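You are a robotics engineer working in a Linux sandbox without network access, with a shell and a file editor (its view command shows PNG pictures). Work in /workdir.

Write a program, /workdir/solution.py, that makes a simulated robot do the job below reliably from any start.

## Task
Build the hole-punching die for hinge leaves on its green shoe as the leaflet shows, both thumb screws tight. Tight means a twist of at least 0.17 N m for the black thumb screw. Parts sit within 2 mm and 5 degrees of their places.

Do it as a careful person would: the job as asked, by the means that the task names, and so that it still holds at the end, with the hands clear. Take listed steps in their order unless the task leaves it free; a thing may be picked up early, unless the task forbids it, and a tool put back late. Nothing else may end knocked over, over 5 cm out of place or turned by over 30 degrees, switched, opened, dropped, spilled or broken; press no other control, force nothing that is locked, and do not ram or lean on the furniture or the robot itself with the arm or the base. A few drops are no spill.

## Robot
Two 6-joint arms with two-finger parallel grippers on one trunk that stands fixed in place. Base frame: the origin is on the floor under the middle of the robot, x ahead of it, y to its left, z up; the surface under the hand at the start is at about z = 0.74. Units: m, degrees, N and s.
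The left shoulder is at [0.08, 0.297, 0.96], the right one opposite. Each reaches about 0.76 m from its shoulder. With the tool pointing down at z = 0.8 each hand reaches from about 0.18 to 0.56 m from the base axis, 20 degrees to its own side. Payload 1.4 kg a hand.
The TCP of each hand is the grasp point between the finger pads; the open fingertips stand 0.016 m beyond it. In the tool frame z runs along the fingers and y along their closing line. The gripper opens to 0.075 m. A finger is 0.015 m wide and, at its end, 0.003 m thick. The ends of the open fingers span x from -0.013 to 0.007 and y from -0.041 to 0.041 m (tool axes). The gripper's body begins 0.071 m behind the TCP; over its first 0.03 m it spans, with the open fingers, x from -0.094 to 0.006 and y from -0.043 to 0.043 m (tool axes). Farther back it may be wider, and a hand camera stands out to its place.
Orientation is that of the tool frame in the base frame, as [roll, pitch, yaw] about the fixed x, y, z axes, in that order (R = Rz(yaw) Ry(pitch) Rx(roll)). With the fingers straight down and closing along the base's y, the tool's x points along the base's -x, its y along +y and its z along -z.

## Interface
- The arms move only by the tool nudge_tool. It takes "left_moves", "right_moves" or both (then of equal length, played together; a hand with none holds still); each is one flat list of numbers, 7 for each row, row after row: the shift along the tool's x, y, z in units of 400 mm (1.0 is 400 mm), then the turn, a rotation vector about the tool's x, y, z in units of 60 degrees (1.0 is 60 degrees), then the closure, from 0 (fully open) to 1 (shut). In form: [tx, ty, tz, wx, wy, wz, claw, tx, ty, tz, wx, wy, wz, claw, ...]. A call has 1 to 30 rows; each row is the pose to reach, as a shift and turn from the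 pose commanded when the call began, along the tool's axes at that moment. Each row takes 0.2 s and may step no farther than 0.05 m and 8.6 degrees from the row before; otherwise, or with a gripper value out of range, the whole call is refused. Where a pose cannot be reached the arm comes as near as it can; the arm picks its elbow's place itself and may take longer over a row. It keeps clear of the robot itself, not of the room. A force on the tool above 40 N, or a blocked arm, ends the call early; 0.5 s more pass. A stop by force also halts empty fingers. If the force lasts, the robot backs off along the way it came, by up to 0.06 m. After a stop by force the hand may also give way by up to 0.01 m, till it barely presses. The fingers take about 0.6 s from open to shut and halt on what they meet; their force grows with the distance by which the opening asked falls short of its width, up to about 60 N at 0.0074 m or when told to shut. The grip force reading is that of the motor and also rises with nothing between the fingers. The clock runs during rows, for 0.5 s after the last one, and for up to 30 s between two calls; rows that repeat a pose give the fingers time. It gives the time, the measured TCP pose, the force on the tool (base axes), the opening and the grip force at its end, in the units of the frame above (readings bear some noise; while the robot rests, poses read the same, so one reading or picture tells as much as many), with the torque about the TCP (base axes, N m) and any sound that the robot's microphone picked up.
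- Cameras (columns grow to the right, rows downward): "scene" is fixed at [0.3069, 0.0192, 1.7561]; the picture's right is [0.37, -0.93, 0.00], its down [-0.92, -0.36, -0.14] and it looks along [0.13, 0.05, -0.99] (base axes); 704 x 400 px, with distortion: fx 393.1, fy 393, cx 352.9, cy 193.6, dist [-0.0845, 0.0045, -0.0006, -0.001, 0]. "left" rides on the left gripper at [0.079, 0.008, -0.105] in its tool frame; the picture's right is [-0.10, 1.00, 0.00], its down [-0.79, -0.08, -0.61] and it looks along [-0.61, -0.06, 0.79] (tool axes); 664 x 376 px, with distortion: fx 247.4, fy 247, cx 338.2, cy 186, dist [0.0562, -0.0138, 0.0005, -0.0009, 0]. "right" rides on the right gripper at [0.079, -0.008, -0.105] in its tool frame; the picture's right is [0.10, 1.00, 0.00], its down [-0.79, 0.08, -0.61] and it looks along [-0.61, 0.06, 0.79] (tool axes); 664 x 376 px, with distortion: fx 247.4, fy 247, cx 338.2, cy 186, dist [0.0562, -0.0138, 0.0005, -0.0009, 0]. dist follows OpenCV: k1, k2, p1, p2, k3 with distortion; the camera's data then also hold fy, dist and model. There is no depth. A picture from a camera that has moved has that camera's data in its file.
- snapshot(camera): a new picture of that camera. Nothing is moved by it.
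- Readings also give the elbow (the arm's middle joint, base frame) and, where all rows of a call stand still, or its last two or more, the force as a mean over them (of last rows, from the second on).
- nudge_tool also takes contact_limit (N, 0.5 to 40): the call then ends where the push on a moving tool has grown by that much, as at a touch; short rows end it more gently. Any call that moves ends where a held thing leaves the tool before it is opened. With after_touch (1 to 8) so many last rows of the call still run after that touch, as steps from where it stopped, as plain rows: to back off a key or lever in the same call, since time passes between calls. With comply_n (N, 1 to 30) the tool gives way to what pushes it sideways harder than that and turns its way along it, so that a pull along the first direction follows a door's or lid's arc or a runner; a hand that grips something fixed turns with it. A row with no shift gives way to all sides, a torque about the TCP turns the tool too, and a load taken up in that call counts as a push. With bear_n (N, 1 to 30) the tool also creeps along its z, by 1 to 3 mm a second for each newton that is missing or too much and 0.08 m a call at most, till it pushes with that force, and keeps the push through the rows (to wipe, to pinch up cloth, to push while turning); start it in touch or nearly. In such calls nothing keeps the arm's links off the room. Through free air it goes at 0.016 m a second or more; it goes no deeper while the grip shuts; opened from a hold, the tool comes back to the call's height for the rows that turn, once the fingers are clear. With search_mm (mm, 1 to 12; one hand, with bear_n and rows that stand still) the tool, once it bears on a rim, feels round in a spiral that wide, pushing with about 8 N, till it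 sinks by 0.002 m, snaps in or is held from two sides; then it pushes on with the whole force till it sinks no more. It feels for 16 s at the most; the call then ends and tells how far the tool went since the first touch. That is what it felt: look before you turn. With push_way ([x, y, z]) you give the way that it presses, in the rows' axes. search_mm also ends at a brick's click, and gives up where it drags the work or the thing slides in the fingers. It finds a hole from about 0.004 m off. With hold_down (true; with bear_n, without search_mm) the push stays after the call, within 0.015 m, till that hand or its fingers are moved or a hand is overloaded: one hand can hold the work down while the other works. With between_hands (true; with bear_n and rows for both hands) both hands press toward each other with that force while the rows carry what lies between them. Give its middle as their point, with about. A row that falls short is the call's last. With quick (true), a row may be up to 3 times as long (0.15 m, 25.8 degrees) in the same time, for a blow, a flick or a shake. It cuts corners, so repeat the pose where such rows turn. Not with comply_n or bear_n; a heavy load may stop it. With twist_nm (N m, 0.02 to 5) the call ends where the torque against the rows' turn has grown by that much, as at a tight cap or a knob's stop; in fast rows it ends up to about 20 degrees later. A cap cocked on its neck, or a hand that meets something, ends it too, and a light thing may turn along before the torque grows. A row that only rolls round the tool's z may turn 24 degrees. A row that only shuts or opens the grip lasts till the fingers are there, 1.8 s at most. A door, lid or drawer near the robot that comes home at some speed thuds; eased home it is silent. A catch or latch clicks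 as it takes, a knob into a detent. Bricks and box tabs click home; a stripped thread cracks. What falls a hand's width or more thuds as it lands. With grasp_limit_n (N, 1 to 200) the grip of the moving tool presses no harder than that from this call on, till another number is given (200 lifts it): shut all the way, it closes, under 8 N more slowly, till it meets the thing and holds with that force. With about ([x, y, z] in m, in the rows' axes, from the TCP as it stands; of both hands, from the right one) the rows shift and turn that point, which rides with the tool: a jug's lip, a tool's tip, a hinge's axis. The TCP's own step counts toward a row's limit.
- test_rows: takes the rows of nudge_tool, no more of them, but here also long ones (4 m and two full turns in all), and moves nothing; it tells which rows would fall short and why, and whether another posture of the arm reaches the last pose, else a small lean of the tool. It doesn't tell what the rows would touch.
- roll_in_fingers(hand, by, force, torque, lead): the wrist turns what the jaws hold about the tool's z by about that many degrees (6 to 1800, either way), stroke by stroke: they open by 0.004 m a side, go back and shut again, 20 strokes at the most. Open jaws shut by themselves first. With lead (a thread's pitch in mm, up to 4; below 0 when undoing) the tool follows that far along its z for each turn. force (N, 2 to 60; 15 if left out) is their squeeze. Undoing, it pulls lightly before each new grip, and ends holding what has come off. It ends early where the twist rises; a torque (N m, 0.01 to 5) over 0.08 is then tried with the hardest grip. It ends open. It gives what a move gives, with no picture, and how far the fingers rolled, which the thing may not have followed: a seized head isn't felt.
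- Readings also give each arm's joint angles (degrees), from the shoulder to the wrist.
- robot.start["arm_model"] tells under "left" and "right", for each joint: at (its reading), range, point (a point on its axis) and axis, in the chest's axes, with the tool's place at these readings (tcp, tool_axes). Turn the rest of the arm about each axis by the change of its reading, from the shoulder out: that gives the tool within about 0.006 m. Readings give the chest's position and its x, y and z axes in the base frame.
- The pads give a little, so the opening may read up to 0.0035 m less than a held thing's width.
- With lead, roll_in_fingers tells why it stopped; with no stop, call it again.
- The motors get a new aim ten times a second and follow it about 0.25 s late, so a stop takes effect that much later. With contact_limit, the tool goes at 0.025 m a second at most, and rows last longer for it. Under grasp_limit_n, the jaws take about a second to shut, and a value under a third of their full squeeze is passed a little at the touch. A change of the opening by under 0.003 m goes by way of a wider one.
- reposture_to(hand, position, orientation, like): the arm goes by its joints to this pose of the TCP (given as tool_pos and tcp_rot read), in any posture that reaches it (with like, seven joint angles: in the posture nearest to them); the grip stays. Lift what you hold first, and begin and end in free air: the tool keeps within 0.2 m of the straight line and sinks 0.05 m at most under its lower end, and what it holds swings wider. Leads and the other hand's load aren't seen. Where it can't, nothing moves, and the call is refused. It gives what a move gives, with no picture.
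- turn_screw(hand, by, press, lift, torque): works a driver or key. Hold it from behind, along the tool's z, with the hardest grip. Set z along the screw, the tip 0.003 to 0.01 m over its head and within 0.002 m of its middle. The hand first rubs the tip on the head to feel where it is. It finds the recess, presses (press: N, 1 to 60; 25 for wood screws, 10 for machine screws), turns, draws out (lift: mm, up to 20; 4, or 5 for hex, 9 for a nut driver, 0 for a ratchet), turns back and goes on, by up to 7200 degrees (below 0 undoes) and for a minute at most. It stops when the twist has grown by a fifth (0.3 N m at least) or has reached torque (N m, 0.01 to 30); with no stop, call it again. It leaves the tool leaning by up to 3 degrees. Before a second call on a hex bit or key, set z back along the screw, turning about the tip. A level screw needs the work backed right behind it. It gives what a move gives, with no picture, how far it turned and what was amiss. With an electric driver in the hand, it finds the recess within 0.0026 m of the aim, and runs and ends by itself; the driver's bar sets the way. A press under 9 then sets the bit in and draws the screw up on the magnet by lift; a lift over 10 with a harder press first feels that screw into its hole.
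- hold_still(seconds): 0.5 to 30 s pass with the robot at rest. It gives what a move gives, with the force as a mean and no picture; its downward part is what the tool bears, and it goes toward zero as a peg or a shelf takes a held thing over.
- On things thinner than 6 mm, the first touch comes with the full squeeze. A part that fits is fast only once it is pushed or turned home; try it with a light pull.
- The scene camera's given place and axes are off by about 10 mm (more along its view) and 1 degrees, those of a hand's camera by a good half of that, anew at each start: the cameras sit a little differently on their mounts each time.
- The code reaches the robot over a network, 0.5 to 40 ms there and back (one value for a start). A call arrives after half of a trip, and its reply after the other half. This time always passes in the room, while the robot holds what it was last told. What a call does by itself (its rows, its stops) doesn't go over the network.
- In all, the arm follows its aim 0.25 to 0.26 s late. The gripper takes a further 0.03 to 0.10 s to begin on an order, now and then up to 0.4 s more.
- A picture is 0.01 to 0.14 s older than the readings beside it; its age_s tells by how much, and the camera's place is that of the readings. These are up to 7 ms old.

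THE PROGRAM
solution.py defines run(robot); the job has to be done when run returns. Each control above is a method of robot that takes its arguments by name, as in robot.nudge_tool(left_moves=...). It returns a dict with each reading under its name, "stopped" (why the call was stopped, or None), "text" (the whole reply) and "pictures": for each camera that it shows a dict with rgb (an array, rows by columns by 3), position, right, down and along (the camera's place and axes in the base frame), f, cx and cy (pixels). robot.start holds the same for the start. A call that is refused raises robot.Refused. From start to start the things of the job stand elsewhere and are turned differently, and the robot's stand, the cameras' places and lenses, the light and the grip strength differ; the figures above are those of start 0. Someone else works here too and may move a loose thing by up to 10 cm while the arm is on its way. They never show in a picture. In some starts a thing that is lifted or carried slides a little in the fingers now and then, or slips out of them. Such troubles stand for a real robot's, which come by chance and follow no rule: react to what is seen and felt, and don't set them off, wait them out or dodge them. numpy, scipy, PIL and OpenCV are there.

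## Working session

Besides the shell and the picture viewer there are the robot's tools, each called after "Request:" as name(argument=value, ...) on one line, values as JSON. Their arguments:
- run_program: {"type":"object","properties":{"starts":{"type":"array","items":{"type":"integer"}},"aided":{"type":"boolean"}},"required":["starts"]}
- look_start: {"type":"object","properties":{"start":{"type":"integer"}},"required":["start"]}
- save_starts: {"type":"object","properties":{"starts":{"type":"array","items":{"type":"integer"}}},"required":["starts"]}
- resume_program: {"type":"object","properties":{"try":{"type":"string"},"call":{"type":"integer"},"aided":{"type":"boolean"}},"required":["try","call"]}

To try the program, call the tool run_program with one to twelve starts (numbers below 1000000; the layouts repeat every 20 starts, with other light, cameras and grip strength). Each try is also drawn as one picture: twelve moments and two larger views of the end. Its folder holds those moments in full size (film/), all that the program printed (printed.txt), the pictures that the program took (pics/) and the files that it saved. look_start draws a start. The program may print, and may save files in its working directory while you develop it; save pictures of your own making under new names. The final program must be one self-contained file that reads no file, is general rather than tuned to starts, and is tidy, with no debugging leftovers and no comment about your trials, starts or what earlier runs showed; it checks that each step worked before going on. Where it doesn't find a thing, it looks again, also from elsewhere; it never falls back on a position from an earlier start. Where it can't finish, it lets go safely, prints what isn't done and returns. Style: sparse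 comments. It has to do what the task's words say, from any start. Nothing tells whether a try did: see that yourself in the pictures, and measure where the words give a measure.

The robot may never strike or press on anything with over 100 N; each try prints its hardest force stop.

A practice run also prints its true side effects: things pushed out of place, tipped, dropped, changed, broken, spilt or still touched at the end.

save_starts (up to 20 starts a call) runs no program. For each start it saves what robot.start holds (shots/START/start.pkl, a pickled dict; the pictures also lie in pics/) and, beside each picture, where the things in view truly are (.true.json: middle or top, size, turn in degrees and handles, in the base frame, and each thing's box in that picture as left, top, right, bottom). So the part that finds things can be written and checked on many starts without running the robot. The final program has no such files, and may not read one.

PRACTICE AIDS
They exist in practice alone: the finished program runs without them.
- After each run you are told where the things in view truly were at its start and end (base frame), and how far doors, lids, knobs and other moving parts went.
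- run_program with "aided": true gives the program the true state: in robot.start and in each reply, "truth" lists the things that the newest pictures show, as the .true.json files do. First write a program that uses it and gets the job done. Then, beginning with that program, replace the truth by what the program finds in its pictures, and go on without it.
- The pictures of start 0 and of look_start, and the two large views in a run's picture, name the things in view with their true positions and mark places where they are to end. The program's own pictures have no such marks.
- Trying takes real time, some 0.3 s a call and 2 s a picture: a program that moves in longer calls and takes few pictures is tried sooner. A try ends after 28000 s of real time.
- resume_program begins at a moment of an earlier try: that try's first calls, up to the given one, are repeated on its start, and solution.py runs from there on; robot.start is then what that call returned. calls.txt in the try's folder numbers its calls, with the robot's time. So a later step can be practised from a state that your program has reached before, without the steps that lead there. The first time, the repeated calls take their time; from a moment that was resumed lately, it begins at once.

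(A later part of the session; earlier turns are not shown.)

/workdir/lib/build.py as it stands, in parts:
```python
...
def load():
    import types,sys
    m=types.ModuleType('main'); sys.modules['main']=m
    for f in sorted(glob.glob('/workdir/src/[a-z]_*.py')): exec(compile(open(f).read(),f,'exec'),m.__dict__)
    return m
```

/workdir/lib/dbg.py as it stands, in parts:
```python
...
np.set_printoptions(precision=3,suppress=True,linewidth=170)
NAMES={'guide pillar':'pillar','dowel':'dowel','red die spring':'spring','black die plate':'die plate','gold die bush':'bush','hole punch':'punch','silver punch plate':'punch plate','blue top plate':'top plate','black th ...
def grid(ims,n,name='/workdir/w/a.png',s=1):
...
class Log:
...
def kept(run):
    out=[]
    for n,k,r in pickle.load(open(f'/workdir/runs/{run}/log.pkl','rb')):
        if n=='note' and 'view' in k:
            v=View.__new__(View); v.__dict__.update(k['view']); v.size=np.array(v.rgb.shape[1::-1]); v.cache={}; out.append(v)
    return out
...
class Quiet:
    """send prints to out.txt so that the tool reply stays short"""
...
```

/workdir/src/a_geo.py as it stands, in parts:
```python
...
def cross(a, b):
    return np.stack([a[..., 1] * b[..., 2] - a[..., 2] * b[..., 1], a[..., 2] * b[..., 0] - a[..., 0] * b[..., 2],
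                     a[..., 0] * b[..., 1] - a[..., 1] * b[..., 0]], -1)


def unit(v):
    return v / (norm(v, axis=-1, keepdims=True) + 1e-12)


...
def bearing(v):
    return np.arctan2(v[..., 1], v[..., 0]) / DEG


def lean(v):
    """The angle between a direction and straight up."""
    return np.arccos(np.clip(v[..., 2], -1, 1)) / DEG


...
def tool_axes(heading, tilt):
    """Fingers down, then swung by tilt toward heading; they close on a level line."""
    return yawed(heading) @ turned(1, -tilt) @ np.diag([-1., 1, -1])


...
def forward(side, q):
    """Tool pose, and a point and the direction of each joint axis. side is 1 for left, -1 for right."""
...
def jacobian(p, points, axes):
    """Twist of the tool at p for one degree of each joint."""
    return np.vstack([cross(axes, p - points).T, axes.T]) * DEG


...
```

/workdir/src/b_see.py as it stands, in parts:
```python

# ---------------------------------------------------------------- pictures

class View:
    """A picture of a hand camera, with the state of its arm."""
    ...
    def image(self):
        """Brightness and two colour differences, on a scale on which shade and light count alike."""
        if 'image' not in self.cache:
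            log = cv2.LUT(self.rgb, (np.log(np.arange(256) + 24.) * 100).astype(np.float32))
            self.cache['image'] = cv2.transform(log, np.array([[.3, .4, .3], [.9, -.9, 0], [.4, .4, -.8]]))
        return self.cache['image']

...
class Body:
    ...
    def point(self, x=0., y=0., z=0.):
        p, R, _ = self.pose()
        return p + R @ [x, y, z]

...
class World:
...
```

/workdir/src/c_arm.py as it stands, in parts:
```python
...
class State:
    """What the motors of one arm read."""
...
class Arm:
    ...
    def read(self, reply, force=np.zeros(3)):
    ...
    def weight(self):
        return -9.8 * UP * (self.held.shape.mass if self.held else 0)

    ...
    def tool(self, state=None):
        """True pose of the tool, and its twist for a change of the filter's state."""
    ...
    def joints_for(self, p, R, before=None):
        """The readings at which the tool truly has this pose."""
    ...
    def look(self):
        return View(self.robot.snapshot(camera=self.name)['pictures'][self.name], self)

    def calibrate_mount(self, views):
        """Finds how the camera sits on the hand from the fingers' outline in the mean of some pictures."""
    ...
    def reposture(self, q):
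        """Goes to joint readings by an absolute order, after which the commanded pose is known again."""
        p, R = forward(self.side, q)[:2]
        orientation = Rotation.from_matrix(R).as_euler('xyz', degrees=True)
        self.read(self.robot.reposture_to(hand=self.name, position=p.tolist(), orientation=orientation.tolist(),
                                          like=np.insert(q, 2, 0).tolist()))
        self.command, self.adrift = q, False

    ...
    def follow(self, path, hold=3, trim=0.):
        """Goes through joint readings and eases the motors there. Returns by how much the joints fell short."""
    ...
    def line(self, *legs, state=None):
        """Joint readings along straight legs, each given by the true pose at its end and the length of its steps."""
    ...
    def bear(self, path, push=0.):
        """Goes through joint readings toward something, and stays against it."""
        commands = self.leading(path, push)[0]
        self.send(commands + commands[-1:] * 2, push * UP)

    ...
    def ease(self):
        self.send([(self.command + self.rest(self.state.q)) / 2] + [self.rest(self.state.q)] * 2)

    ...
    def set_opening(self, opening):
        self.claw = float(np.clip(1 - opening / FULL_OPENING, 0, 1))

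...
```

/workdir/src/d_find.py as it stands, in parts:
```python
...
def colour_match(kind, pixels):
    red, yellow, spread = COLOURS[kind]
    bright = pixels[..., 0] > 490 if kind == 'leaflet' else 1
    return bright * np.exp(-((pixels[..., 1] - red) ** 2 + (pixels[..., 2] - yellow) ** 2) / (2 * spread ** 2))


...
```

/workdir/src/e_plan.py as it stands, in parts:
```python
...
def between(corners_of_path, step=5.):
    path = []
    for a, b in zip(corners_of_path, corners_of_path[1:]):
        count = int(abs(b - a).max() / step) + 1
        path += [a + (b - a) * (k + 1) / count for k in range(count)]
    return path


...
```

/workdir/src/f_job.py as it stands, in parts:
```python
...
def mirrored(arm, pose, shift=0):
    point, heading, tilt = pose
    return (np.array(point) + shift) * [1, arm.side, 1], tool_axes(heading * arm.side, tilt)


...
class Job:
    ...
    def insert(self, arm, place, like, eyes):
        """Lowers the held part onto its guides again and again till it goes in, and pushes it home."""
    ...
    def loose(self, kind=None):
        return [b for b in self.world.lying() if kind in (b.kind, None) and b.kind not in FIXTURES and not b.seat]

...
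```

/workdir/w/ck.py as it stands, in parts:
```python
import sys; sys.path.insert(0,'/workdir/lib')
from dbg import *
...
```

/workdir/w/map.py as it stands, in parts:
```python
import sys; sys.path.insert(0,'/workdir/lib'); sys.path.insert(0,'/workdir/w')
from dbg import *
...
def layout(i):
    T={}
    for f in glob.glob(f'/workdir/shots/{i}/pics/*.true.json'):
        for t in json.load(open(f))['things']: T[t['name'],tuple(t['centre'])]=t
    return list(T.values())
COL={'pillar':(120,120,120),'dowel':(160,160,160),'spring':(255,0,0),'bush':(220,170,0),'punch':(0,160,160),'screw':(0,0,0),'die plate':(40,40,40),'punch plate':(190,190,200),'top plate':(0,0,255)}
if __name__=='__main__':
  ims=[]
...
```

```bash
cd /workdir; cat > solution.py <<'E'
import sys; sys.path.insert(0,'/workdir/lib')
from dbg import *
def approach(self,p,R,ts,lateral,scale,rise=.011,early=1.6):
    q = self.joints_for(p, R).q
    tip, _, points, axes = forward(self.side, q)
    J = jacobian(tip, points, axes)[:3]
    step = np.array([.5, 1.1, 1.1, 0, 0, 1])*scale
    step[3:5] = np.linalg.lstsq(J[:2, 3:5], -J[:2] @ step, rcond=.2)[0]
    step[3:5] = np.copysign(abs(step[3:5]).clip(1, 3*scale), step[3:5])
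    step[~LATERAL] *= np.clip(rise / max(-J[2] @ step, MM), 1, 2)
    start = State(q - step, -np.sign(step), 0, self.weight())
    q = self.joints_for(p, R, start).q
    lateral=np.array(lateral,bool)
    descent = [q - step * np.where(lateral, max(1 - early * t, 0), 1 - t) for t in ts]
    return self.line((p + 9 * MM * UP, R, .012)) + descent
L0=[1,0,0,0,1,1]; L1=[1,0,1,1,1,1]
V=[dict(ts=(0,0,.25,.5,.75,1),lateral=L0,scale=1),
   dict(ts=(0,0,0,*np.arange(1,9)/8),lateral=L0,scale=1),
   dict(ts=(0,0,0,.5,1),lateral=L0,scale=1),
   dict(ts=(0,0,0,.25,.5,.5,.6,.75,.9,1),lateral=L1,scale=1.3,early=2),
   dict(ts=(0,0,0,*np.arange(1,7)/6),lateral=L0,scale=1.8)]
def run(robot):
    np.set_printoptions(formatter={'float':lambda x:'%5.1f'%x})
    pil=min([t['centre'] for t in robot.start['truth'] if t['name']=='guide pillar'],key=lambda c:c[1]); sh=np.array([pil[0]-.03,pil[1]-.295,.762])
    robot=Log(robot)
    with Quiet():
        w=World(); A=[Arm(robot,w,'left'),Arm(robot,w,'right')]
        for a in A: a.reposture(a.joints_for(*mirrored(a,PARK)).q)
        arm=A[int(sh[1]<0)]
        p=sh+[-.02,0,.016]; d=p-arm.shoulder
        R=tool_axes(bearing(d),np.clip((norm(d[:2])-.46)*400,0,40))
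        arm.set_opening(0)
        arm.follow(between([arm.state.q,arm.joints_for(p+.07*UP,R).q]),2)
        arm.follow(arm.line((p+.03*UP,R,.01)),2)
        arm.bear(arm.line((p-.02*UP,R,.005))); arm.ease()
        p=arm.tool()[0]; print(p*1000,arm.state.q)
        out=unit(d*[1,1,0]); frame=np.array([out,cross(UP,out),UP]); res=[[] for v in V]
        for i in range(10):
            for k,v in enumerate(V):
                aim=p+w.random.normal(size=3)*[1.3*MM,1.3*MM,0]
                arm.bear(approach(arm,aim-2.5*MM*UP,R,**v))
                res[k].append(frame@(arm.tool()[0]-aim)/MM)
                if (i+k)%2: arm.ease()
        for k,r in enumerate(res):
            r=np.array(r); print(k,'mean',r.mean(0),'sd',r.std(0),'rad',r[:,0])
        arm.follow(arm.line((p+.05*UP,R,.01)),2)
E
```

```text
(no output)
```

Request:
run_program(starts=[7,1,4,5], aided=true)

```text
start 7: the program ran to its end; ended at 185 s after 82 calls; force stops 0; side effects: none; picture: runs/026_start7/film.png
truly, at the start (base frame, m): guide pillar middle [0.485, 0.38, 0.794], turned -90.0 degrees; dowel middle [0.485, 0.27, 0.766], turned -90.0 degrees; red die spring middle [0.331, -0.075, 0.763], turned 151.0 degrees; guide pillar middle [0.485, 0.32, 0.794], turned -90.0 degrees; dowel middle [0.485, 0.225, 0.766], turned -90.0 degrees; red die spring middle [0.558, 0.074, 0.763], turned -164.0 degrees; black die plate middle [0.37, -0.245, 0.763], turned -90.0 degrees; gold die bush middle [0.269, -0.27, 0.749], turned -157.0 degrees; hole punch middle [0.256, 0.305, 0.76], turned -60.0 degrees; gold die bush middle [0.279, 0.129, 0.749], turned 82.0 degrees; hole punch middle [0.323, 0.141, 0.76], turned 178.0 degrees; gold die bush middle [0.393, 0.083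, 0.749], turned -36.0 degrees; hole punch middle [0.319, -0.023, 0.76], turned 173.0 degrees; silver punch plate middle [0.442, -0.243, 0.763], turned -100.0 degrees; blue top plate middle [0.579, -0.141, 0.752], turned -81.0 degrees; black thumb screw middle [0.502, 0.108, 0.764], turned -140.0 degrees
truly, at the end (base frame, m): guide pillar middle [0.485, 0.38, 0.794], turned -90.0 degrees; dowel middle [0.485, 0.27, 0.766], turned -90.0 degrees; red die spring middle [0.331, -0.075, 0.763], turned 151.0 degrees; guide pillar middle [0.485, 0.32, 0.794], turned -90.0 degrees; dowel middle [0.485, 0.225, 0.766], turned -90.0 degrees; red die spring middle [0.558, 0.074, 0.763], turned -164.0 degrees; black die plate middle [0.37, -0.245, 0.763], turned -90.0 degrees; gold die bush middle [0.269, -0.27, 0.749], turned -157.0 degrees; hole punch middle [0.256, 0.305, 0.76], turned -60.0 degrees; gold die bush middle [0.279, 0.129, 0.749], turned 82.0 degrees; hole punch middle [0.323, 0.141, 0.76], turned 178.0 degrees; gold die bush middle [0.393, 0.083, 0.749], turned -36.0 degrees; hole punch middle [0.319, -0.023, 0.76], turned 173.0 degrees; silver punch plate middle [0.442, -0.243, 0.763], turned -100.0 degrees; blue top plate middle [0.579, -0.141, 0.752], turned -81.0 degrees; black thumb screw middle [0.502, 0.108, 0.764], turned -140.0 degrees

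start 1: the program ran to its end; ended at 185 s after 82 calls; force stops 0; side effects: none; picture: runs/026_start1/film.png
truly, at the start (base frame, m): guide pillar middle [0.535, 0.43, 0.794], turned -90.0 degrees; dowel middle [0.535, 0.32, 0.766], turned -90.0 degrees; red die spring middle [0.412, -0.059, 0.763], turned -103.0 degrees; guide pillar middle [0.535, 0.37, 0.794], turned -90.0 degrees; dowel middle [0.535, 0.275, 0.766], turned -90.0 degrees; red die spring middle [0.61, 0.448, 0.763], turned 81.0 degrees; black die plate middle [0.413, -0.189, 0.763], turned -90.0 degrees; gold die bush middle [0.45, 0.246, 0.749], turned -152.0 degrees; hole punch middle [0.329, 0.395, 0.76], turned -32.0 degrees; gold die bush middle [0.621, 0.061, 0.749], turned 54.0 degrees; hole punch middle [0.551, 0.04, 0.765], turned -52.0 degrees; gold die bush middle [0.313, -0.121, 0.749], turned 12.0 degrees; hole punch middle [0.544, 0.231, 0.745], turned -106.0 degrees; silver punch plate middle [0.506, -0.193, 0.763], turned -82.0 degrees; blue top plate middle [0.346, -0.005, 0.747], turned -80.0 degrees; black thumb screw middle [0.387, 0.159, 0.759], turned 117.0 degrees
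truly, at the end (base frame, m): dowel middle [0.535, 0.32, 0.766], turned -90.0 degrees; red die spring middle [0.412, -0.059, 0.763], turned -103.0 degrees; dowel middle [0.535, 0.275, 0.766], turned -90.0 degrees; black die plate middle [0.413, -0.189, 0.763], turned -90.0 degrees; gold die bush middle [0.45, 0.246, 0.749], turned -152.0 degrees; hole punch middle [0.329, 0.395, 0.76], turned -32.0 degrees; gold die bush middle [0.621, 0.061, 0.749], turned 54.0 degrees; hole punch middle [0.551, 0.04, 0.765], turned -52.0 degrees; gold die bush middle [0.313, -0.121, 0.749], turned 12.0 degrees; hole punch middle [0.544, 0.231, 0.745], turned -106.0 degrees; silver punch plate middle [0.506, -0.193, 0.763], turned -82.0 degrees; blue top plate middle [0.346, -0.005, 0.747], turned -80.0 degrees; black thumb screw middle [0.387, 0.159, 0.759], turned 117.0 degrees; leaflet middle [0.803, -0.035, 0.873], turned -76.0 degrees

start 4: the program ran to its end; ended at 189 s after 82 calls; force stops 0; side effects: none; picture: runs/026_start4/film.png
truly, at the start (base frame, m): guide pillar middle [0.585, 0.28, 0.794], turned -90.0 degrees; dowel middle [0.585, 0.17, 0.766], turned -90.0 degrees; red die spring middle [0.372, 0.045, 0.763], turned -43.0 degrees; guide pillar middle [0.585, 0.22, 0.794], turned -90.0 degrees; dowel middle [0.585, 0.125, 0.766], turned -90.0 degrees; red die spring middle [0.33, -0.185, 0.763], turned -7.0 degrees; black die plate middle [0.47, -0.345, 0.763], turned -90.0 degrees; gold die bush middle [0.435, -0.037, 0.749], turned -37.0 degrees; hole punch middle [0.652, 0.049, 0.76], turned 71.0 degrees; gold die bush middle [0.706, -0.126, 0.749], turned -147.0 degrees; hole punch middle [0.413, 0.227, 0.76], turned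 99.0 degrees; gold die bush middle [0.646, -0.152, 0.749], turned 46.0 degrees; hole punch middle [0.491, -0.093, 0.76], turned 46.0 degrees; silver punch plate middle [0.537, -0.349, 0.763], turned -90.0 degrees; blue top plate middle [0.429, -0.153, 0.747], turned 97.0 degrees; black thumb screw middle [0.41, 0.304, 0.759], turned 178.0 degrees
truly, at the end (base frame, m): guide pillar middle [0.585, 0.28, 0.794], turned -90.0 degrees; dowel middle [0.585, 0.17, 0.766], turned -90.0 degrees; red die spring middle [0.372, 0.045, 0.763], turned -43.0 degrees; guide pillar middle [0.585, 0.22, 0.794], turned -90.0 degrees; dowel middle [0.585, 0.125, 0.766], turned -90.0 degrees; red die spring middle [0.33, -0.185, 0.763], turned -7.0 degrees; black die plate middle [0.47, -0.345, 0.763], turned -90.0 degrees; gold die bush middle [0.435, -0.037, 0.749], turned -37.0 degrees; hole punch middle [0.652, 0.049, 0.76], turned 71.0 degrees; gold die bush middle [0.706, -0.126, 0.749], turned -147.0 degrees; hole punch middle [0.413, 0.227, 0.76], turned 99.0 degrees; gold die bush middle [0.646, -0.152, 0.749], turned 46.0 degrees; hole punch middle [0.491, -0.093, 0.76], turned 46.0 degrees; silver punch plate middle [0.537, -0.349, 0.763], turned -90.0 degrees; blue top plate middle [0.429, -0.153, 0.747], turned 97.0 degrees; black thumb screw middle [0.41, 0.304, 0.759], turned 178.0 degrees

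start 5: the program ran to its end; ended at 184 s after 82 calls; force stops 0; side effects: none; picture: runs/026_start5/film.png
truly, at the start (base frame, m): guide pillar middle [0.435, 0.28, 0.794], turned -90.0 degrees; dowel middle [0.435, 0.17, 0.766], turned -90.0 degrees; red die spring middle [0.499, 0.148, 0.763], turned 155.0 degrees; guide pillar middle [0.435, 0.22, 0.794], turned -90.0 degrees; dowel middle [0.435, 0.125, 0.766], turned -90.0 degrees; red die spring middle [0.209, 0.048, 0.763], turned 14.0 degrees; black die plate middle [0.354, -0.352, 0.763], turned -81.0 degrees; gold die bush middle [0.241, -0.124, 0.749], turned 70.0 degrees; hole punch middle [0.496, 0.208, 0.76], turned 21.0 degrees; gold die bush middle [0.244, -0.034, 0.749], turned -177.0 degrees; hole punch middle [0.297, 0.157, 0.76], turned 59.0 degrees; gold die bush middle [0.453, 0.093, 0.749], turned -48.0 degrees; hole punch middle [0.21, 0.105, 0.76], turned 62.0 degrees; silver punch plate middle [0.448, -0.337, 0.763], turned -87.0 degrees; blue top plate middle [0.292, -0.156, 0.747], turned -81.0 degrees; black thumb screw middle [0.624, 0.248, 0.759], turned 84.0 degrees
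truly, at the end (base frame, m): guide pillar middle [0.435, 0.28, 0.794], turned -90.0 degrees; dowel middle [0.435, 0.17, 0.766], turned -90.0 degrees; red die spring middle [0.499, 0.148, 0.763], turned 155.0 degrees; guide pillar middle [0.435, 0.22, 0.794], turned -90.0 degrees; dowel middle [0.435, 0.125, 0.766], turned -90.0 degrees; red die spring middle [0.209, 0.048, 0.763], turned 14.0 degrees; black die plate middle [0.354, -0.352, 0.763], turned -81.0 degrees; gold die bush middle [0.241, -0.124, 0.749], turned 70.0 degrees; hole punch middle [0.496, 0.208, 0.76], turned 21.0 degrees; gold die bush middle [0.244, -0.034, 0.749], turned -177.0 degrees; hole punch middle [0.297, 0.157, 0.76], turned 59.0 degrees; gold die bush middle [0.453, 0.093, 0.749], turned -48.0 degrees; hole punch middle [0.21, 0.105, 0.76], turned 62.0 degrees; silver punch plate middle [0.448, -0.337, 0.763], turned -87.0 degrees; blue top plate middle [0.292, -0.156, 0.747], turned -81.0 degrees; black thumb screw middle [0.624, 0.248, 0.759], turned 84.0 degrees
```

```bash
cd /workdir; tail -n 7 runs/026_start*/out.txt
```

```text
==> runs/026_start1/out.txt <==
[483.4  74.9 776.5] [ 28.1  59.1  61.0  51.1  90.1   0.0]
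0 mean [ -0.9  -0.8  -0.7] sd [  0.6   0.8   0.3] rad [  0.2  -0.5  -0.1  -0.9  -1.3  -1.3  -1.4  -2.1  -0.8  -1.1]
1 mean [ -1.7  -0.7  -0.8] sd [  0.6   1.1   0.2] rad [ -1.2  -1.4  -3.2  -1.0  -1.8  -1.6  -2.3  -1.3  -2.1  -1.1]
2 mean [ -1.1  -0.8  -0.6] sd [  1.6   1.0   0.2] rad [  1.4  -0.9   0.4  -2.2   0.5  -0.9  -1.4  -2.1  -4.6  -1.4]
3 mean [ -0.2  -0.4  -0.7] sd [  0.8   0.9   0.2] rad [ -0.9   1.0   0.6  -0.5   0.3  -0.1  -0.0  -0.3  -1.9   0.3]
4 mean [ -0.6  -0.6  -0.7] sd [  0.5   1.0   0.2] rad [ -0.8  -1.3  -0.6   0.2  -0.1   0.2  -1.0  -0.8  -0.9  -0.6]

==> runs/026_start4/out.txt <==
[535.1 -75.7 780.1] [ 25.2  52.2  75.5  25.3  90.0  -0.1]
0 mean [  0.0  -0.3  -0.7] sd [  0.9   0.8   0.3] rad [  1.0  -0.4   0.4   0.6   0.2  -0.5   0.2  -2.4   0.5   1.0]
1 mean [ -0.1  -0.5  -0.8] sd [  0.4   0.5   0.2] rad [  0.6  -0.2   0.1  -0.4   0.4   0.4   0.1  -0.5  -0.8  -0.3]
2 mean [ -0.5   0.6  -0.7] sd [  1.2   0.8   0.3] rad [  1.5   1.0  -1.8   0.2  -0.6  -1.5   0.6  -0.5  -2.2  -1.8]
3 mean [  1.0   0.1  -0.8] sd [  0.7   0.9   0.3] rad [  0.9   1.7   0.6   0.6  -0.0   2.1   1.9   1.5   0.1   0.4]
4 mean [  0.1   0.3  -0.6] sd [  0.6   1.0   0.2] rad [ -0.8   0.2   0.5   0.8  -0.7   0.8   0.4   0.4  -0.2  -0.6]

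==> runs/026_start5/out.txt <==
[384.1 -75.9 775.7] [ 34.7  48.0  83.5  48.3  90.2   0.1]
0 mean [ -1.9   0.2  -0.3] sd [  0.5   0.5   0.1] rad [ -1.6  -2.4  -2.2  -1.9  -2.5  -1.9  -0.6  -2.0  -2.1  -1.5]
1 mean [ -1.1   0.1  -0.2] sd [  0.8   0.9   0.1] rad [ -0.2  -0.0  -0.9  -1.3  -3.0  -0.9  -1.5  -0.5  -1.3  -1.1]
2 mean [ -1.5   0.8  -0.2] sd [  1.0   0.6   0.2] rad [ -1.3  -1.3  -2.8  -1.4  -1.0   0.3  -0.1  -2.7  -2.6  -1.9]
3 mean [ -0.3   0.7  -0.3] sd [  0.9   0.9   0.2] rad [  0.5  -2.1  -1.1  -0.5   0.9   0.9  -0.7   0.4  -0.1  -1.1]
4 mean [ -1.1   0.6  -0.1] sd [  0.4   0.8   0.1] rad [ -1.0  -0.9  -0.7  -1.2  -0.9  -1.6  -1.9  -0.8  -0.6  -1.5]

==> runs/026_start7/out.txt <==
[434.7  24.2 774.7] [ 36.6  63.4  53.6  60.6  90.1   0.2]
0 mean [ -0.8   0.0  -0.8] sd [  0.8   1.1   0.2] rad [ -0.8  -1.5   0.5   0.2  -1.2  -1.2  -0.3  -0.2  -1.9  -1.9]
1 mean [ -0.3  -0.2  -0.7] sd [  1.5   1.4   0.2] rad [  1.4   0.7   0.5  -4.0  -0.3  -2.2   0.2   0.4   0.3  -0.1]
2 mean [ -0.3  -0.0  -0.5] sd [  1.5   1.4   0.2] rad [ -0.2   0.4   0.7  -1.5   0.6  -1.7  -0.3   0.6  -3.5   1.7]
3 mean [  0.8   0.5  -0.9] sd [  1.1   0.9   0.3] rad [ -1.1   1.3   1.7   1.4   0.9  -0.5   1.8  -0.8   2.0   0.8]
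4 mean [ -0.0   0.1  -0.6] sd [  0.6   1.1   0.2] rad [  0.4  -1.1   0.6   0.5   0.1   0.6  -0.1  -0.7   0.3  -0.7]
```

```bash
cd /workdir; python - <<'E'
s=open('solution.py').read()
a=s.index('V=[dict'); b=s.index('def run')
s=s[:a]+'''N=[0]*6
V=[dict(ts=(0,0,0,*np.arange(1,7)/6),lateral=L0,scale=1.8),
   dict(ts=(0,0,0,*np.arange(1,7)/6),lateral=N,scale=1.8),
   dict(ts=(0,0,0,*np.arange(1,7)/6),lateral=N,scale=np.array([3,1.5,1.5,1,1,1.5])),
   dict(ts=(0,0,0,*np.arange(1,7)/6),lateral=L0,scale=np.array([3,1.5,1.5,1,1,1.5]),early=1.2),
   dict(ts=(0,0,0,*np.arange(1,7)/6),lateral=N,scale=np.array([-2.4,1.8,1.8,1,1,1.5])),
   dict(ts=(0,0,*np.arange(1,6)/5),lateral=N,scale=np.array([2.4,1.8,1.8,1,1,1.5]))]
'''+s[b:]
s=s.replace('clip(1, 3*scale)','clip(1, 6)').replace("'rad',r[:,0])","'tan',r[:,1])")
open('solution.py','w').write(s)
E
```

```text
(no output)
```

Request:
run_program(starts=[7,4,5], aided=true)

```text
start 7: the program ran to its end; ended at 223 s after 97 calls; force stops 0; side effects: none; picture: runs/027_start7/film.png
truly, at the start (base frame, m): guide pillar middle [0.485, 0.38, 0.794], turned -90.0 degrees; dowel middle [0.485, 0.27, 0.766], turned -90.0 degrees; red die spring middle [0.331, -0.075, 0.763], turned 151.0 degrees; guide pillar middle [0.485, 0.32, 0.794], turned -90.0 degrees; dowel middle [0.485, 0.225, 0.766], turned -90.0 degrees; red die spring middle [0.558, 0.074, 0.763], turned -164.0 degrees; black die plate middle [0.37, -0.245, 0.763], turned -90.0 degrees; gold die bush middle [0.269, -0.27, 0.749], turned -157.0 degrees; hole punch middle [0.256, 0.305, 0.76], turned -60.0 degrees; gold die bush middle [0.279, 0.129, 0.749], turned 82.0 degrees; hole punch middle [0.323, 0.141, 0.76], turned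 178.0 degrees; gold die bush middle [0.393, 0.083, 0.749], turned -36.0 degrees; hole punch middle [0.319, -0.023, 0.76], turned 173.0 degrees; silver punch plate middle [0.442, -0.243, 0.763], turned -100.0 degrees; blue top plate middle [0.579, -0.141, 0.752], turned -81.0 degrees; black thumb screw middle [0.502, 0.108, 0.764], turned -140.0 degrees
truly, at the end (base frame, m): guide pillar middle [0.485, 0.38, 0.794], turned -90.0 degrees; dowel middle [0.485, 0.27, 0.766], turned -90.0 degrees; red die spring middle [0.331, -0.075, 0.763], turned 151.0 degrees; guide pillar middle [0.485, 0.32, 0.794], turned -90.0 degrees; dowel middle [0.485, 0.225, 0.766], turned -90.0 degrees; red die spring middle [0.558, 0.074, 0.763], turned -164.0 degrees; black die plate middle [0.37, -0.245, 0.763], turned -90.0 degrees; gold die bush middle [0.269, -0.27, 0.749], turned -157.0 degrees; hole punch middle [0.256, 0.305, 0.76], turned -60.0 degrees; gold die bush middle [0.279, 0.129, 0.749], turned 82.0 degrees; hole punch middle [0.323, 0.141, 0.76], turned 178.0 degrees; gold die bush middle [0.393, 0.083, 0.749], turned -36.0 degrees; hole punch middle [0.319, -0.023, 0.76], turned 173.0 degrees; silver punch plate middle [0.442, -0.243, 0.763], turned -100.0 degrees; blue top plate middle [0.579, -0.141, 0.752], turned -81.0 degrees; black thumb screw middle [0.502, 0.108, 0.764], turned -140.0 degrees

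start 4: the program ran to its end; ended at 229 s after 97 calls; force stops 0; side effects: none; picture: runs/027_start4/film.png
truly, at the start (base frame, m): guide pillar middle [0.585, 0.28, 0.794], turned -90.0 degrees; dowel middle [0.585, 0.17, 0.766], turned -90.0 degrees; red die spring middle [0.372, 0.045, 0.763], turned -43.0 degrees; guide pillar middle [0.585, 0.22, 0.794], turned -90.0 degrees; dowel middle [0.585, 0.125, 0.766], turned -90.0 degrees; red die spring middle [0.33, -0.185, 0.763], turned -7.0 degrees; black die plate middle [0.47, -0.345, 0.763], turned -90.0 degrees; gold die bush middle [0.435, -0.037, 0.749], turned -37.0 degrees; hole punch middle [0.652, 0.049, 0.76], turned 71.0 degrees; gold die bush middle [0.706, -0.126, 0.749], turned -147.0 degrees; hole punch middle [0.413, 0.227, 0.76], turned 99.0 degrees; gold die bush middle [0.646, -0.152, 0.749], turned 46.0 degrees; hole punch middle [0.491, -0.093, 0.76], turned 46.0 degrees; silver punch plate middle [0.537, -0.349, 0.763], turned -90.0 degrees; blue top plate middle [0.429, -0.153, 0.747], turned 97.0 degrees; black thumb screw middle [0.41, 0.304, 0.759], turned 178.0 degrees
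truly, at the end (base frame, m): guide pillar middle [0.585, 0.28, 0.794], turned -90.0 degrees; dowel middle [0.585, 0.17, 0.766], turned -90.0 degrees; red die spring middle [0.372, 0.045, 0.763], turned -43.0 degrees; guide pillar middle [0.585, 0.22, 0.794], turned -90.0 degrees; dowel middle [0.585, 0.125, 0.766], turned -90.0 degrees; red die spring middle [0.33, -0.185, 0.763], turned -7.0 degrees; black die plate middle [0.47, -0.345, 0.763], turned -90.0 degrees; gold die bush middle [0.435, -0.037, 0.749], turned -37.0 degrees; hole punch middle [0.652, 0.049, 0.76], turned 71.0 degrees; gold die bush middle [0.706, -0.126, 0.749], turned -147.0 degrees; hole punch middle [0.413, 0.227, 0.76], turned 99.0 degrees; gold die bush middle [0.646, -0.152, 0.749], turned 46.0 degrees; hole punch middle [0.491, -0.093, 0.76], turned 46.0 degrees; silver punch plate middle [0.537, -0.349, 0.763], turned -90.0 degrees; blue top plate middle [0.429, -0.153, 0.747], turned 97.0 degrees; black thumb screw middle [0.41, 0.304, 0.759], turned 178.0 degrees

start 5: the program ran to its end; ended at 224 s after 97 calls; force stops 0; side effects: none; picture: runs/027_start5/film.png
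truly, at the start (base frame, m): guide pillar middle [0.435, 0.28, 0.794], turned -90.0 degrees; dowel middle [0.435, 0.17, 0.766], turned -90.0 degrees; red die spring middle [0.499, 0.148, 0.763], turned 155.0 degrees; guide pillar middle [0.435, 0.22, 0.794], turned -90.0 degrees; dowel middle [0.435, 0.125, 0.766], turned -90.0 degrees; red die spring middle [0.209, 0.048, 0.763], turned 14.0 degrees; black die plate middle [0.354, -0.352, 0.763], turned -81.0 degrees; gold die bush middle [0.241, -0.124, 0.749], turned 70.0 degrees; hole punch middle [0.496, 0.208, 0.76], turned 21.0 degrees; gold die bush middle [0.244, -0.034, 0.749], turned -177.0 degrees; hole punch middle [0.297, 0.157, 0.76], turned 59.0 degrees; gold die bush middle [0.453, 0.093, 0.749], turned -48.0 degrees; hole punch middle [0.21, 0.105, 0.76], turned 62.0 degrees; silver punch plate middle [0.448, -0.337, 0.763], turned -87.0 degrees; blue top plate middle [0.292, -0.156, 0.747], turned -81.0 degrees; black thumb screw middle [0.624, 0.248, 0.759], turned 84.0 degrees
truly, at the end (base frame, m): guide pillar middle [0.435, 0.28, 0.794], turned -90.0 degrees; dowel middle [0.435, 0.17, 0.766], turned -90.0 degrees; red die spring middle [0.499, 0.148, 0.763], turned 155.0 degrees; guide pillar middle [0.435, 0.22, 0.794], turned -90.0 degrees; dowel middle [0.435, 0.125, 0.766], turned -90.0 degrees; red die spring middle [0.209, 0.048, 0.763], turned 14.0 degrees; black die plate middle [0.354, -0.352, 0.763], turned -81.0 degrees; gold die bush middle [0.241, -0.124, 0.749], turned 70.0 degrees; hole punch middle [0.496, 0.208, 0.76], turned 21.0 degrees; gold die bush middle [0.244, -0.034, 0.749], turned -177.0 degrees; hole punch middle [0.297, 0.157, 0.76], turned 59.0 degrees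; gold die bush middle [0.453, 0.093, 0.749], turned -48.0 degrees; hole punch middle [0.21, 0.105, 0.76], turned 62.0 degrees; silver punch plate middle [0.448, -0.337, 0.763], turned -87.0 degrees; blue top plate middle [0.292, -0.156, 0.747], turned -81.0 degrees; black thumb screw middle [0.624, 0.248, 0.759], turned 84.0 degrees
```

```bash
cd /workdir; tail -n 6 runs/027_start*/out.txt
```

```text
==> runs/027_start4/out.txt <==
0 mean [ -0.0   0.6  -0.7] sd [  0.6   1.0   0.2] tan [ -0.3   0.1   0.5  -0.2   2.4  -0.2  -0.3   0.1   1.8   2.1]
1 mean [  0.0   1.4  -0.7] sd [  0.7   0.7   0.3] tan [  0.2   1.6   2.3   1.4   1.1   0.2   1.6   1.4   2.0   2.0]
2 mean [ -0.1   0.8  -0.5] sd [  0.8   1.0   0.2] tan [  0.8   0.5  -0.6   1.1  -0.3   2.6   1.9  -0.4   0.4   1.9]
3 mean [  0.1   0.4  -0.7] sd [  0.3   0.8   0.3] tan [  1.4   0.1  -0.8   0.3   2.1  -0.1   0.0  -0.2   0.6   0.4]
4 mean [ -0.5  -0.7  -0.7] sd [  0.5   0.4   0.4] tan [ -0.6  -0.7  -0.1  -0.5  -0.6  -0.3  -1.0  -1.6  -1.1  -0.4]
5 mean [ -0.2   0.9  -0.6] sd [  0.6   0.9   0.3] tan [  1.1   0.5  -0.2   0.6   2.4   0.5   0.2   1.0   0.2   2.4]

==> runs/027_start5/out.txt <==
0 mean [ -1.2   0.6  -0.1] sd [  0.6   1.0   0.2] tan [  0.2  -0.3   0.3  -0.5   2.8   0.0  -0.3   0.2   2.1   1.2]
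1 mean [ -1.5   1.2  -0.1] sd [  0.4   0.5   0.2] tan [  0.7   1.5   1.9   1.0   1.1   0.7   1.9   1.0   1.3   0.5]
2 mean [ -0.5   0.6   0.0] sd [  0.3   1.0   0.1] tan [  0.1  -0.1  -0.4   0.2  -0.5   2.2   2.5   0.4   0.4   1.5]
3 mean [ -0.9   0.4  -0.1] sd [  0.5   0.6   0.2] tan [ -0.3  -0.1  -0.4  -0.2   1.3  -0.1   0.7   1.0   0.9   0.6]
4 mean [ -0.9   0.2  -0.1] sd [  0.5   0.8   0.2] tan [ -1.2  -0.4   0.9   0.4  -0.0   0.2   0.5  -1.1   1.2   1.4]
5 mean [ -1.0   0.8  -0.1] sd [  0.3   0.6   0.1] tan [  0.6   0.3   0.3   0.7   2.0   0.0   0.1   1.6   0.5   1.5]

==> runs/027_start7/out.txt <==
0 mean [  4.2   0.8   1.5] sd [  1.0   0.7   0.9] tan [  0.2  -0.1   0.2   1.3  -0.1   0.6   1.4   2.2   1.0   1.0]
1 mean [  3.2   1.2   1.0] sd [  1.4   0.8   0.8] tan [  0.6   1.9  -0.0   1.5   1.7   1.8   0.2   2.3   1.8   0.4]
2 mean [  3.5   0.7   1.2] sd [  1.2   1.1   1.0] tan [  0.6   1.5  -0.9   2.3   0.2   2.1   0.2  -0.9   1.2   0.2]
3 mean [  2.9   0.7   0.8] sd [  2.1   0.9   0.9] tan [  1.4   0.3  -0.2   0.6   1.5   1.7  -0.4  -0.6   0.7   2.1]
4 mean [  3.4  -0.3   1.1] sd [  0.9   0.9   0.8] tan [  0.3  -0.9  -1.9  -1.6   0.5   0.9  -0.5   0.6  -0.3  -0.1]
5 mean [  3.5   0.8   1.5] sd [  0.8   1.1   0.7] tan [ -0.1  -1.4   1.7   1.7   0.4   0.7   2.5  -0.3   1.6   1.5]
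```

```bash
cd /workdir; sed -i 's/^        arm.follow(arm.line((p+.05\*UP,R,.01)),2)/&\n    robot.save()/' solution.py; ls runs/027_start4; head -c 1500 runs/027_start4/calls.txt; python - <<'E'
import sys; sys.path.insert(0,'/workdir/lib')
from dbg import *
r=np.random.default_rng(0); a=np.array([r.normal(size=3)*1.3 for i in range(60)])[:,:2].reshape(10,6,2)
for run,sh in (('027_start4',(.555,-.075)),('027_start5',(.405,-.075))):
    t=np.array([[float(x) for x in l.split('tan')[1].strip(' []\n').split()] for l in open(f'runs/{run}/out.txt').read().split('\n')[1:7]]).T
    out=unit(np.array(sh)-[.08,-.3]); tan=a@np.array([-out[1],out[0]]); rad=a@out
    prev=np.r_[0,(tan+t).ravel()[:-1]].reshape(10,6)
    e=t-t.mean(0)
    print('corr aim tan',np.corrcoef(e.ravel(),tan.ravel())[0,1],'rad',np.corrcoef(e.ravel(),rad.ravel())[0,1],'prev',np.corrcoef(e.ravel(),prev.ravel())[0,1],'diff',np.corrcoef(e.ravel(),(tan-prev).ravel())[0,1])
    k=np.argsort(tan.ravel()); print(np.c_[tan.ravel(),e.ravel()][k].T.round(1))
E
```

```text
calls.txt
film
film.png
out.txt
pics
printed.txt
solution.py
1 1.4 s reposture_to
2 2.8 s reposture_to
3 7.5 s nudge_tool
4 9.6 s nudge_tool
5 12.6 s nudge_tool
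6 13.8 s nudge_tool
7 16.8 s nudge_tool
8 19.8 s nudge_tool
9 20.9 s nudge_tool
10 23.9 s nudge_tool
11 26.9 s nudge_tool
12 28.1 s nudge_tool
13 31.0 s nudge_tool
14 33.8 s nudge_tool
15 35.0 s nudge_tool
16 38.0 s nudge_tool
17 39.1 s nudge_tool
18 42.1 s nudge_tool
19 45.3 s nudge_tool
20 46.5 s nudge_tool
21 49.5 s nudge_tool
22 52.6 s nudge_tool
23 53.8 s nudge_tool
24 56.4 s nudge_tool
25 59.4 s nudge_tool
26 62.6 s nudge_tool
27 63.7 s nudge_tool
28 66.7 s nudge_tool
29 69.7 s nudge_tool
30 70.9 s nudge_tool
31 73.8 s nudge_tool
32 76.4 s nudge_tool
33 77.6 s nudge_tool
34 80.6 s nudge_tool
35 81.7 s nudge_tool
36 84.7 s nudge_tool
37 87.7 s nudge_tool
38 88.9 s nudge_tool
39 91.8 s nudge_tool
40 95.0 s nudge_tool
41 96.2 s nudge_tool
42 98.8 s nudge_tool
43 101.8 s nudge_tool
44 104.7 s nudge_tool
45 105.9 s nudge_tool
46 108.9 s nudge_tool
47 111.9 s nudge_tool
48 113.0 s nudge_tool
49 116.0 s nudge_tool
50 118.8 s nudge_tool
51 120.0 s nudge_tool
52 122.9 s nudge_tool
53 124.1 s nudge_tool
54 127.1 s nudge_tool
55 130.3 s nudge_tool
56 131.4 s nudge_tool
57 134.4 s nudge_tool
58 137.6 s nudge_tool
59 138.8 s nudge_tool
60 141.3 s nudge_tool
61 144.3 s nudge_tool
62 147.5 s nudge_tool
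63 148.7 s nudge_tool
64 151.7 s nudge_tool
65 154.8 s nudge_tool
66 156.0 s nudge_tool
67 159.0 s nudge_tool
68 161.6 s nudge_tool
69 162.8 s nudge_tool
70 165.7 s nudge_tool
71 166.9 s corr aim tan -0.624333100484994 rad 0.12396262650302305 prev 0.3890728103243224 diff -0.7325354780473055
[[-2.8 -2.3 -1.8 -1.6 -1.5 -1.3 -1.3 -1.2 -1.1 -0.9 -0.8 -0.7 -0.7 -0.6 -0.5 -0.4 -0.3 -0.2 -0.2 -0.1 -0.1 -0.1 -0.  -0.  -0.  -0.   0.   0.1  0.2  0.2  0.2  0.2  0.3
   0.3  0.3  0.4  0.5  0.6  0.6  0.6  0.7  0.7  0.7  0.7  1.   1.   1.1  1.1  1.1  1.2  1.3  1.4  1.4  1.5  1.7  1.9  1.9  2.   2.3  2.8]
 [ 1.5  0.9  0.   1.5  0.2  1.8  1.1  0.4  0.3  0.6  1.8 -1.2  0.   1.2  0.3 -0.3 -0.4  0.2 -0.9  0.2 -0.4  1.7 -0.4 -0.3  1.  -0.3  1.5  0.6  1.1 -1.4  0.1 -0.1 -0.4
   0.2 -0.   0.   0.6 -0.3 -0.4 -0.7 -0.1 -1.1  0.2 -1.2 -0.5  0.1  0.  -0.6 -0.5 -0.8 -0.3 -1.2 -0.5  0.1 -0.9 -1.2 -0.7 -0.8 -1.1 -0.9]]
corr aim tan -0.5868505351068944 rad 0.30792720291657855 prev 0.5680134645253402 diff -0.780517013106217
[[-2.8 -2.5 -1.8 -1.8 -1.7 -1.4 -1.3 -1.  -0.9 -0.8 -0.7 -0.7 -0.6 -0.6 -0.6 -0.4 -0.3 -0.2 -0.2 -0.2 -0.2 -0.2 -0.   0.   0.1  0.1  0.1  0.1  0.1  0.2  0.2  0.2  0.3
   0.3  0.3  0.3  0.3  0.4  0.4  0.5  0.7  0.7  0.8  0.8  0.9  0.9  0.9  1.1  1.3  1.4  1.5  1.6  1.6  1.7  1.8  1.9  2.1  2.1  2.3  3.1]
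 [ 0.7  0.7 -0.2  1.2  0.3  2.2  1.9  0.  -0.4  0.1  1.6 -0.5  1.5  1.2 -0.7 -0.2  1.   0.9 -0.4 -0.5  0.7 -1.  -0.2 -0.5  1.   0.7  0.8 -0.7  0.6 -0.8 -0.4  0.2 -0.1
  -0.6 -0.2  0.3 -0.3  0.4  0.6 -0.6 -0.5  0.7 -0.9 -0.5 -0.5 -0.7  0.3 -0.2 -0.4 -1.1 -1.4 -0.4 -0.2 -0.1 -0.7 -0.6 -0.9 -1.1 -0.3 -1.3]]
```

```bash
cd /workdir; python - <<'E'
import sys; sys.path.insert(0,'/workdir/lib')
from dbg import *
r=np.random.default_rng(0); a=np.array([r.normal(size=3)*1.3 for i in range(60)])[:,:2].reshape(10,6,2)
for run,sh,lev in (('027_start4',(.555,-.075),.51),('027_start5',(.405,-.075),.39)):
    t=np.array([[float(x) for x in l.split('tan')[1].strip(' []\n').split()] for l in open(f'runs/{run}/out.txt').read().split('\n')[1:7]]).T
    out=unit(np.array(sh)-[.08,-.3]); tan=a@np.array([-out[1],out[0]])
    prev=np.r_[0,(tan+t).ravel()[:-1]].reshape(10,6); d=np.clip(tan+t-prev,-2,2); d=np.clip(tan-prev,-2,2)
    e=t-t.mean(0); d=d-d.mean(0); k=(e*d).sum()/(d*d).sum(); print(k,(e-k*d).std(0))
E
```

```text
-0.6260527983983281 [0.408 0.412 0.601 0.412 0.489 0.454]
-0.6184410278899989 [0.58  0.33  0.518 0.314 0.364 0.442]
```

```bash
cd /workdir; cat > w/sv.py <<'E'
# offline replay of the first survey stage
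import sys; sys.path.insert(0,'/workdir/w')
from map import *
import io,contextlib
def pictures(run):
    log=pickle.load(open(f'/workdir/runs/{run}/log.pkl','rb'))
    class Rb: start=log[0][2]
    job=Job(Rb); A={a.name:a for a in job.arms}; V={n:[] for n in A}
    notes=[k['view'] for n,k,r in log if n=='note' and 'view' in k][:12]
    for n,k,r in log[1:]:
        if n in('nudge_tool','reposture_to'):
            for s in A:
                if s+'_moves' in k or k.get('hand')==s: A[s].read(r)
        if n=='snapshot' and k['camera'] in A and len(V[k['camera']])<6:
            a=A[k['camera']]
            if 'pictures' in r: pic=r['pictures'][a.name]
            else:
                v=min([v for v in notes if v['side']==a.name],key=lambda v:norm(v['tool'][0]-a.tool()[0])+.1*norm(v['tool'][1]-a.tool()[1]))
                pic=dict(rgb=v['rgb'],f=v['focal'][0],fy=v['focal'][1],cx=v['centre'][0],cy=v['centre'][1],dist=v['dist'])
            V[a.name].append(View(pic,a))
        if all(len(v)==6 for v in V.values()): break
    return job,V
def survey(run):
    f=f'/workdir/w/sv_{run}.pkl'
    if not os.path.exists(f):
        job,V=pictures(run); pickle.dump({n:[(v.rgb,v.focal,v.centre,v.dist,v.state.q,v.state.lag,v.state.opening) for v in V[n]] for n in V},open(f,'wb'))
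    D=pickle.load(open(f,'rb'))
    class Rb: start=pickle.load(open('/workdir/shots/0/start.pkl','rb'))
    job=Job(Rb); views=[]
    for a in job.arms:
        own=[]
        for rgb,fo,c,d,q,lag,op in D[a.name]:
            a.state=State(q,lag,op,np.zeros(3)); own.append(View(dict(rgb=rgb,f=fo[0],fy=fo[1],cx=c[0],cy=c[1],dist=d),a))
        a.calibrate_mount(own); views+=own
    views=sorted(views, key=lambda view: -colour_match('shoe', view.image[:int(view.gripper_row):4, ::4]).sum())
    job.sweep=lambda shift:views; job.seek=lambda *a:None
    for a in job.arms: a.reposture=lambda q:None
    job.survey(); return job,views
def judge(run,job):
    T=layout(int(run.split('start')[1])%20); pil=min([t['centre'] for t in T if t['name']=='guide pillar'],key=lambda c:c[1])
    sh=np.array([pil[0]-.03,pil[1]-.295,.762]); o=run[4:]
    fix=lambda p:(p-job.shoe.p)@job.shoe.R+sh
    for k in ('rack','tray','leaflet'): o+=' %s%s'%(k[0],((fix(job.world.all(k)[0].p)-sh)[:2]*1000).round().astype(int))
    left=list(T)
    for b in job.loose():
        m=fix(b.point(*b.shape.centre)); t=[t for t in left if NAMES[t['name']]==b.kind and norm(m-t['centre'])<.012]
        if t:
            left.remove(t[0])
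            if norm(m-t[0]['centre'])>.005 or abs(lean(b.R[:,2])-t[0]['tilt'])>5: o+=' ~%s%s%.0f'%(b.kind,((m-t[0]['centre'])*1000).round(),lean(b.R[:,2])-t[0]['tilt'])
        else: o+=' +%s%s'%(b.kind,m.round(2)) if not (b.kind=='screw' and len(job.world.all('screw'))>sum(NAMES[t['name']]=='screw' for t in T) and not any(NAMES[t['name']]=='screw' and norm(m-t['centre'])<.05 for t in T)) else ' (screw)'
    o+=''.join(' -%s%s'%(NAMES[t['name']],t['centre'][:2]) for t in left)+' traces %d'%len(job.traces)
    return o
RUNS=[os.path.basename(r) for p in('016','017','023') for r in sorted(glob.glob(f'/workdir/runs/{p}_*'))]+['019_start0','021_start5']
def one(run):
    t=time.time()
    try:
        job,views=survey(run); return judge(run,job)+' %.0fs'%(time.time()-t)
    except Exception as e: return run+' '+repr(e)
if __name__=='__main__':
    import multiprocessing
    with multiprocessing.Pool(2) as P:
        for o in P.imap(one,sys.argv[1:] or RUNS): print(o,flush=True)
E
time python w/sv.py; sed -n 1,45p runs/023_start18/out.txt | grep -E "SEEK|found" | tail -22 | cut -c1-150
```

```text
start1 r[-19 282] t[ -10 -270] l[ 206 -132] (screw) traces 0 32s
start12 r[-20 282] t[ -10 -270] l[166 -45] (screw) traces 0 31s
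start17 r[-19 281] t[ -10 -270] l[197 -84] (screw) -pillar[0.535, 0.43] -dowel[0.535, 0.32] -dowel[0.535, 0.275] -punch[0.634, 0.251] -punch[0.738, 0.294] -punch[0.632, 0.363] traces 6 28s
start7 r[-19 282] t[ -10 -270] l[201  77] ~punch[ 1. -4.  0.]11 (screw) traces 0 26s
start20 r[-19 282] t[ -10 -270] l[222  43] (screw) traces 0 28s
start22 r[-19 282] t[ -10 -270] l[201 114] (screw) traces 0 28s
start23 r[-20 282] t[ -10 -270] l[215 -54] traces 0 35s
start25 r[-20 282] t[ -10 -270] l[193  15] (screw) traces 0 33s
start29 r[-19 282] t[ -10 -270] l[226 -17] (screw) traces 0 33s
start31 r[-19 282] t[ -10 -270] l[221   6] (screw) traces 0 35s
start33 r[-20 282] t[ -10 -270] l[198 -76] ~punch[-2.  0.  0.]-16 (screw) traces 0 35s
start36 r[-19 282] t[ -10 -270] l[201   5] (screw) traces 0 33s
start38 r[-20 282] t[ -10 -270] l[228  -4] ~punch[ 0. -0. -1.]13 (screw) traces 0 33s
start39 r[-19 276] t[ -11 -270] l[215 -58] traces 0 35s
start1 r[-19 282] t[ -10 -270] l[ 206 -132] (screw) traces 0 35s
start13 r[ -50 -273] t[ -10 -270] l[199 -77] (screw) ~punch[-4. -1.  3.]-7 ~pillar[ 3.  2. -8.]0 -dowel[0.435, 0.27] -dowel[0.435, 0.225] -punch plate[0.451, -0.252] traces 2 77s
start18 r[-20 281] t[ -10 -270] l[228  -4] (screw) -punch[0.433, 0.124] traces 1 35s
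start19 r[-19 275] t[ -11 -270] l[214 -58] -dowel[0.485, 0.275] traces 1 40s
start4 r[-19 282] t[ -10 -270] l[203  78] (screw) -bush[0.706, -0.126] traces 1 37s
start7 r[-19 282] t[ -10 -270] l[201  77] (screw) traces 0 35s
start0 r[-19 282] t[ -10 -270] l[221  43] (screw) traces 0 34s
start5 r[-20 285] t[-105  410] l[195   9] +die plate[ 0.6  -0.05  0.81] +pillar[0.38 0.32 0.79] +dowel[0.24 0.01 0.76] +pillar[0.32 0.32 0.79] +punch[0.4  0.02 0.78] -pillar[0.435, 0.28] -dowel[0.435, 0.17] -spring[0.499, 0.148] -pillar[0.435, 0.22] -dowel[0.435, 0.125] -spring[0.209, 0.048] -die plate[0.354, -0.352] -bush[0.241, -0.124] -punch[0.496, 0.208] -bush[0.244, -0.034] -punch[0.297, 0.157] -bush[0.453, 0.093] -punch[0.21, 0.105] -punch plate[0.448, -0.337] -top plate[0.292, -0.156] -screw[0.624, 0.248] traces 9 59s
  43 SEEK [punch] [ 0.263  0.117  0.750]
 109  found punch [0.158 0.026 0.739] lean 4.1 0.26 [0 0.14 0.26]
 109 SEEK [punch] [ 0.660  0.420  0.740]
 122 SEEK [punch] [ 0.660  0.210  0.740]
 131  found punch [0.541 0.072 0.74 ] lean 5.0 0.20 [0 0.15]
 131 SEEK [punch] [ 0.660  0.000  0.740]
 148 SEEK [punch] [ 0.660 -0.210  0.740]
 158  found punch [ 0.58  -0.225  0.74 ] lean 2.7 0.23 [0.03 0.25]
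 158 SEEK [punch] [ 0.660 -0.420  0.740]
 167  found punch [ 0.606 -0.466  0.741] lean 6.1 0.39 [0.06 0.46]
 167 SEEK [punch] [ 0.607 -0.467  0.750]
 189  found punch [ 0.562 -0.386  0.74 ] lean 16.8 0.28 [0.01 0.15 0.26]
 189 SEEK [punch] [ 0.270  0.420  0.740]
 202  found punch [0.143 0.464 0.74 ] lean 8.9 0.21 [0 0.14]
 202 SEEK [punch] [ 0.270  0.210  0.740]
 223  found punch [0.162 0.137 0.741] lean 13.3 0.26 [0 0.15]
 223 SEEK [punch] [ 0.270  0.000  0.740]
 254  found punch [ 0.172 -0.106  0.741] lean 10.0 0.26 [0 0.37]
 254 SEEK [punch] [ 0.176 -0.107  0.750]
 279  found punch [ 0.164 -0.185  0.741] lean 9.0 0.24 [0.25 0.33 0.33]
 279 SEEK [punch] [ 0.167 -0.184  0.750]
 312  found punch [ 0.163 -0.14   0.74 ] lean 7.7 0.26 [0.14 0.20 0.27]
real	7m6.020s
user	12m6.872s
sys	0m21.557s
```

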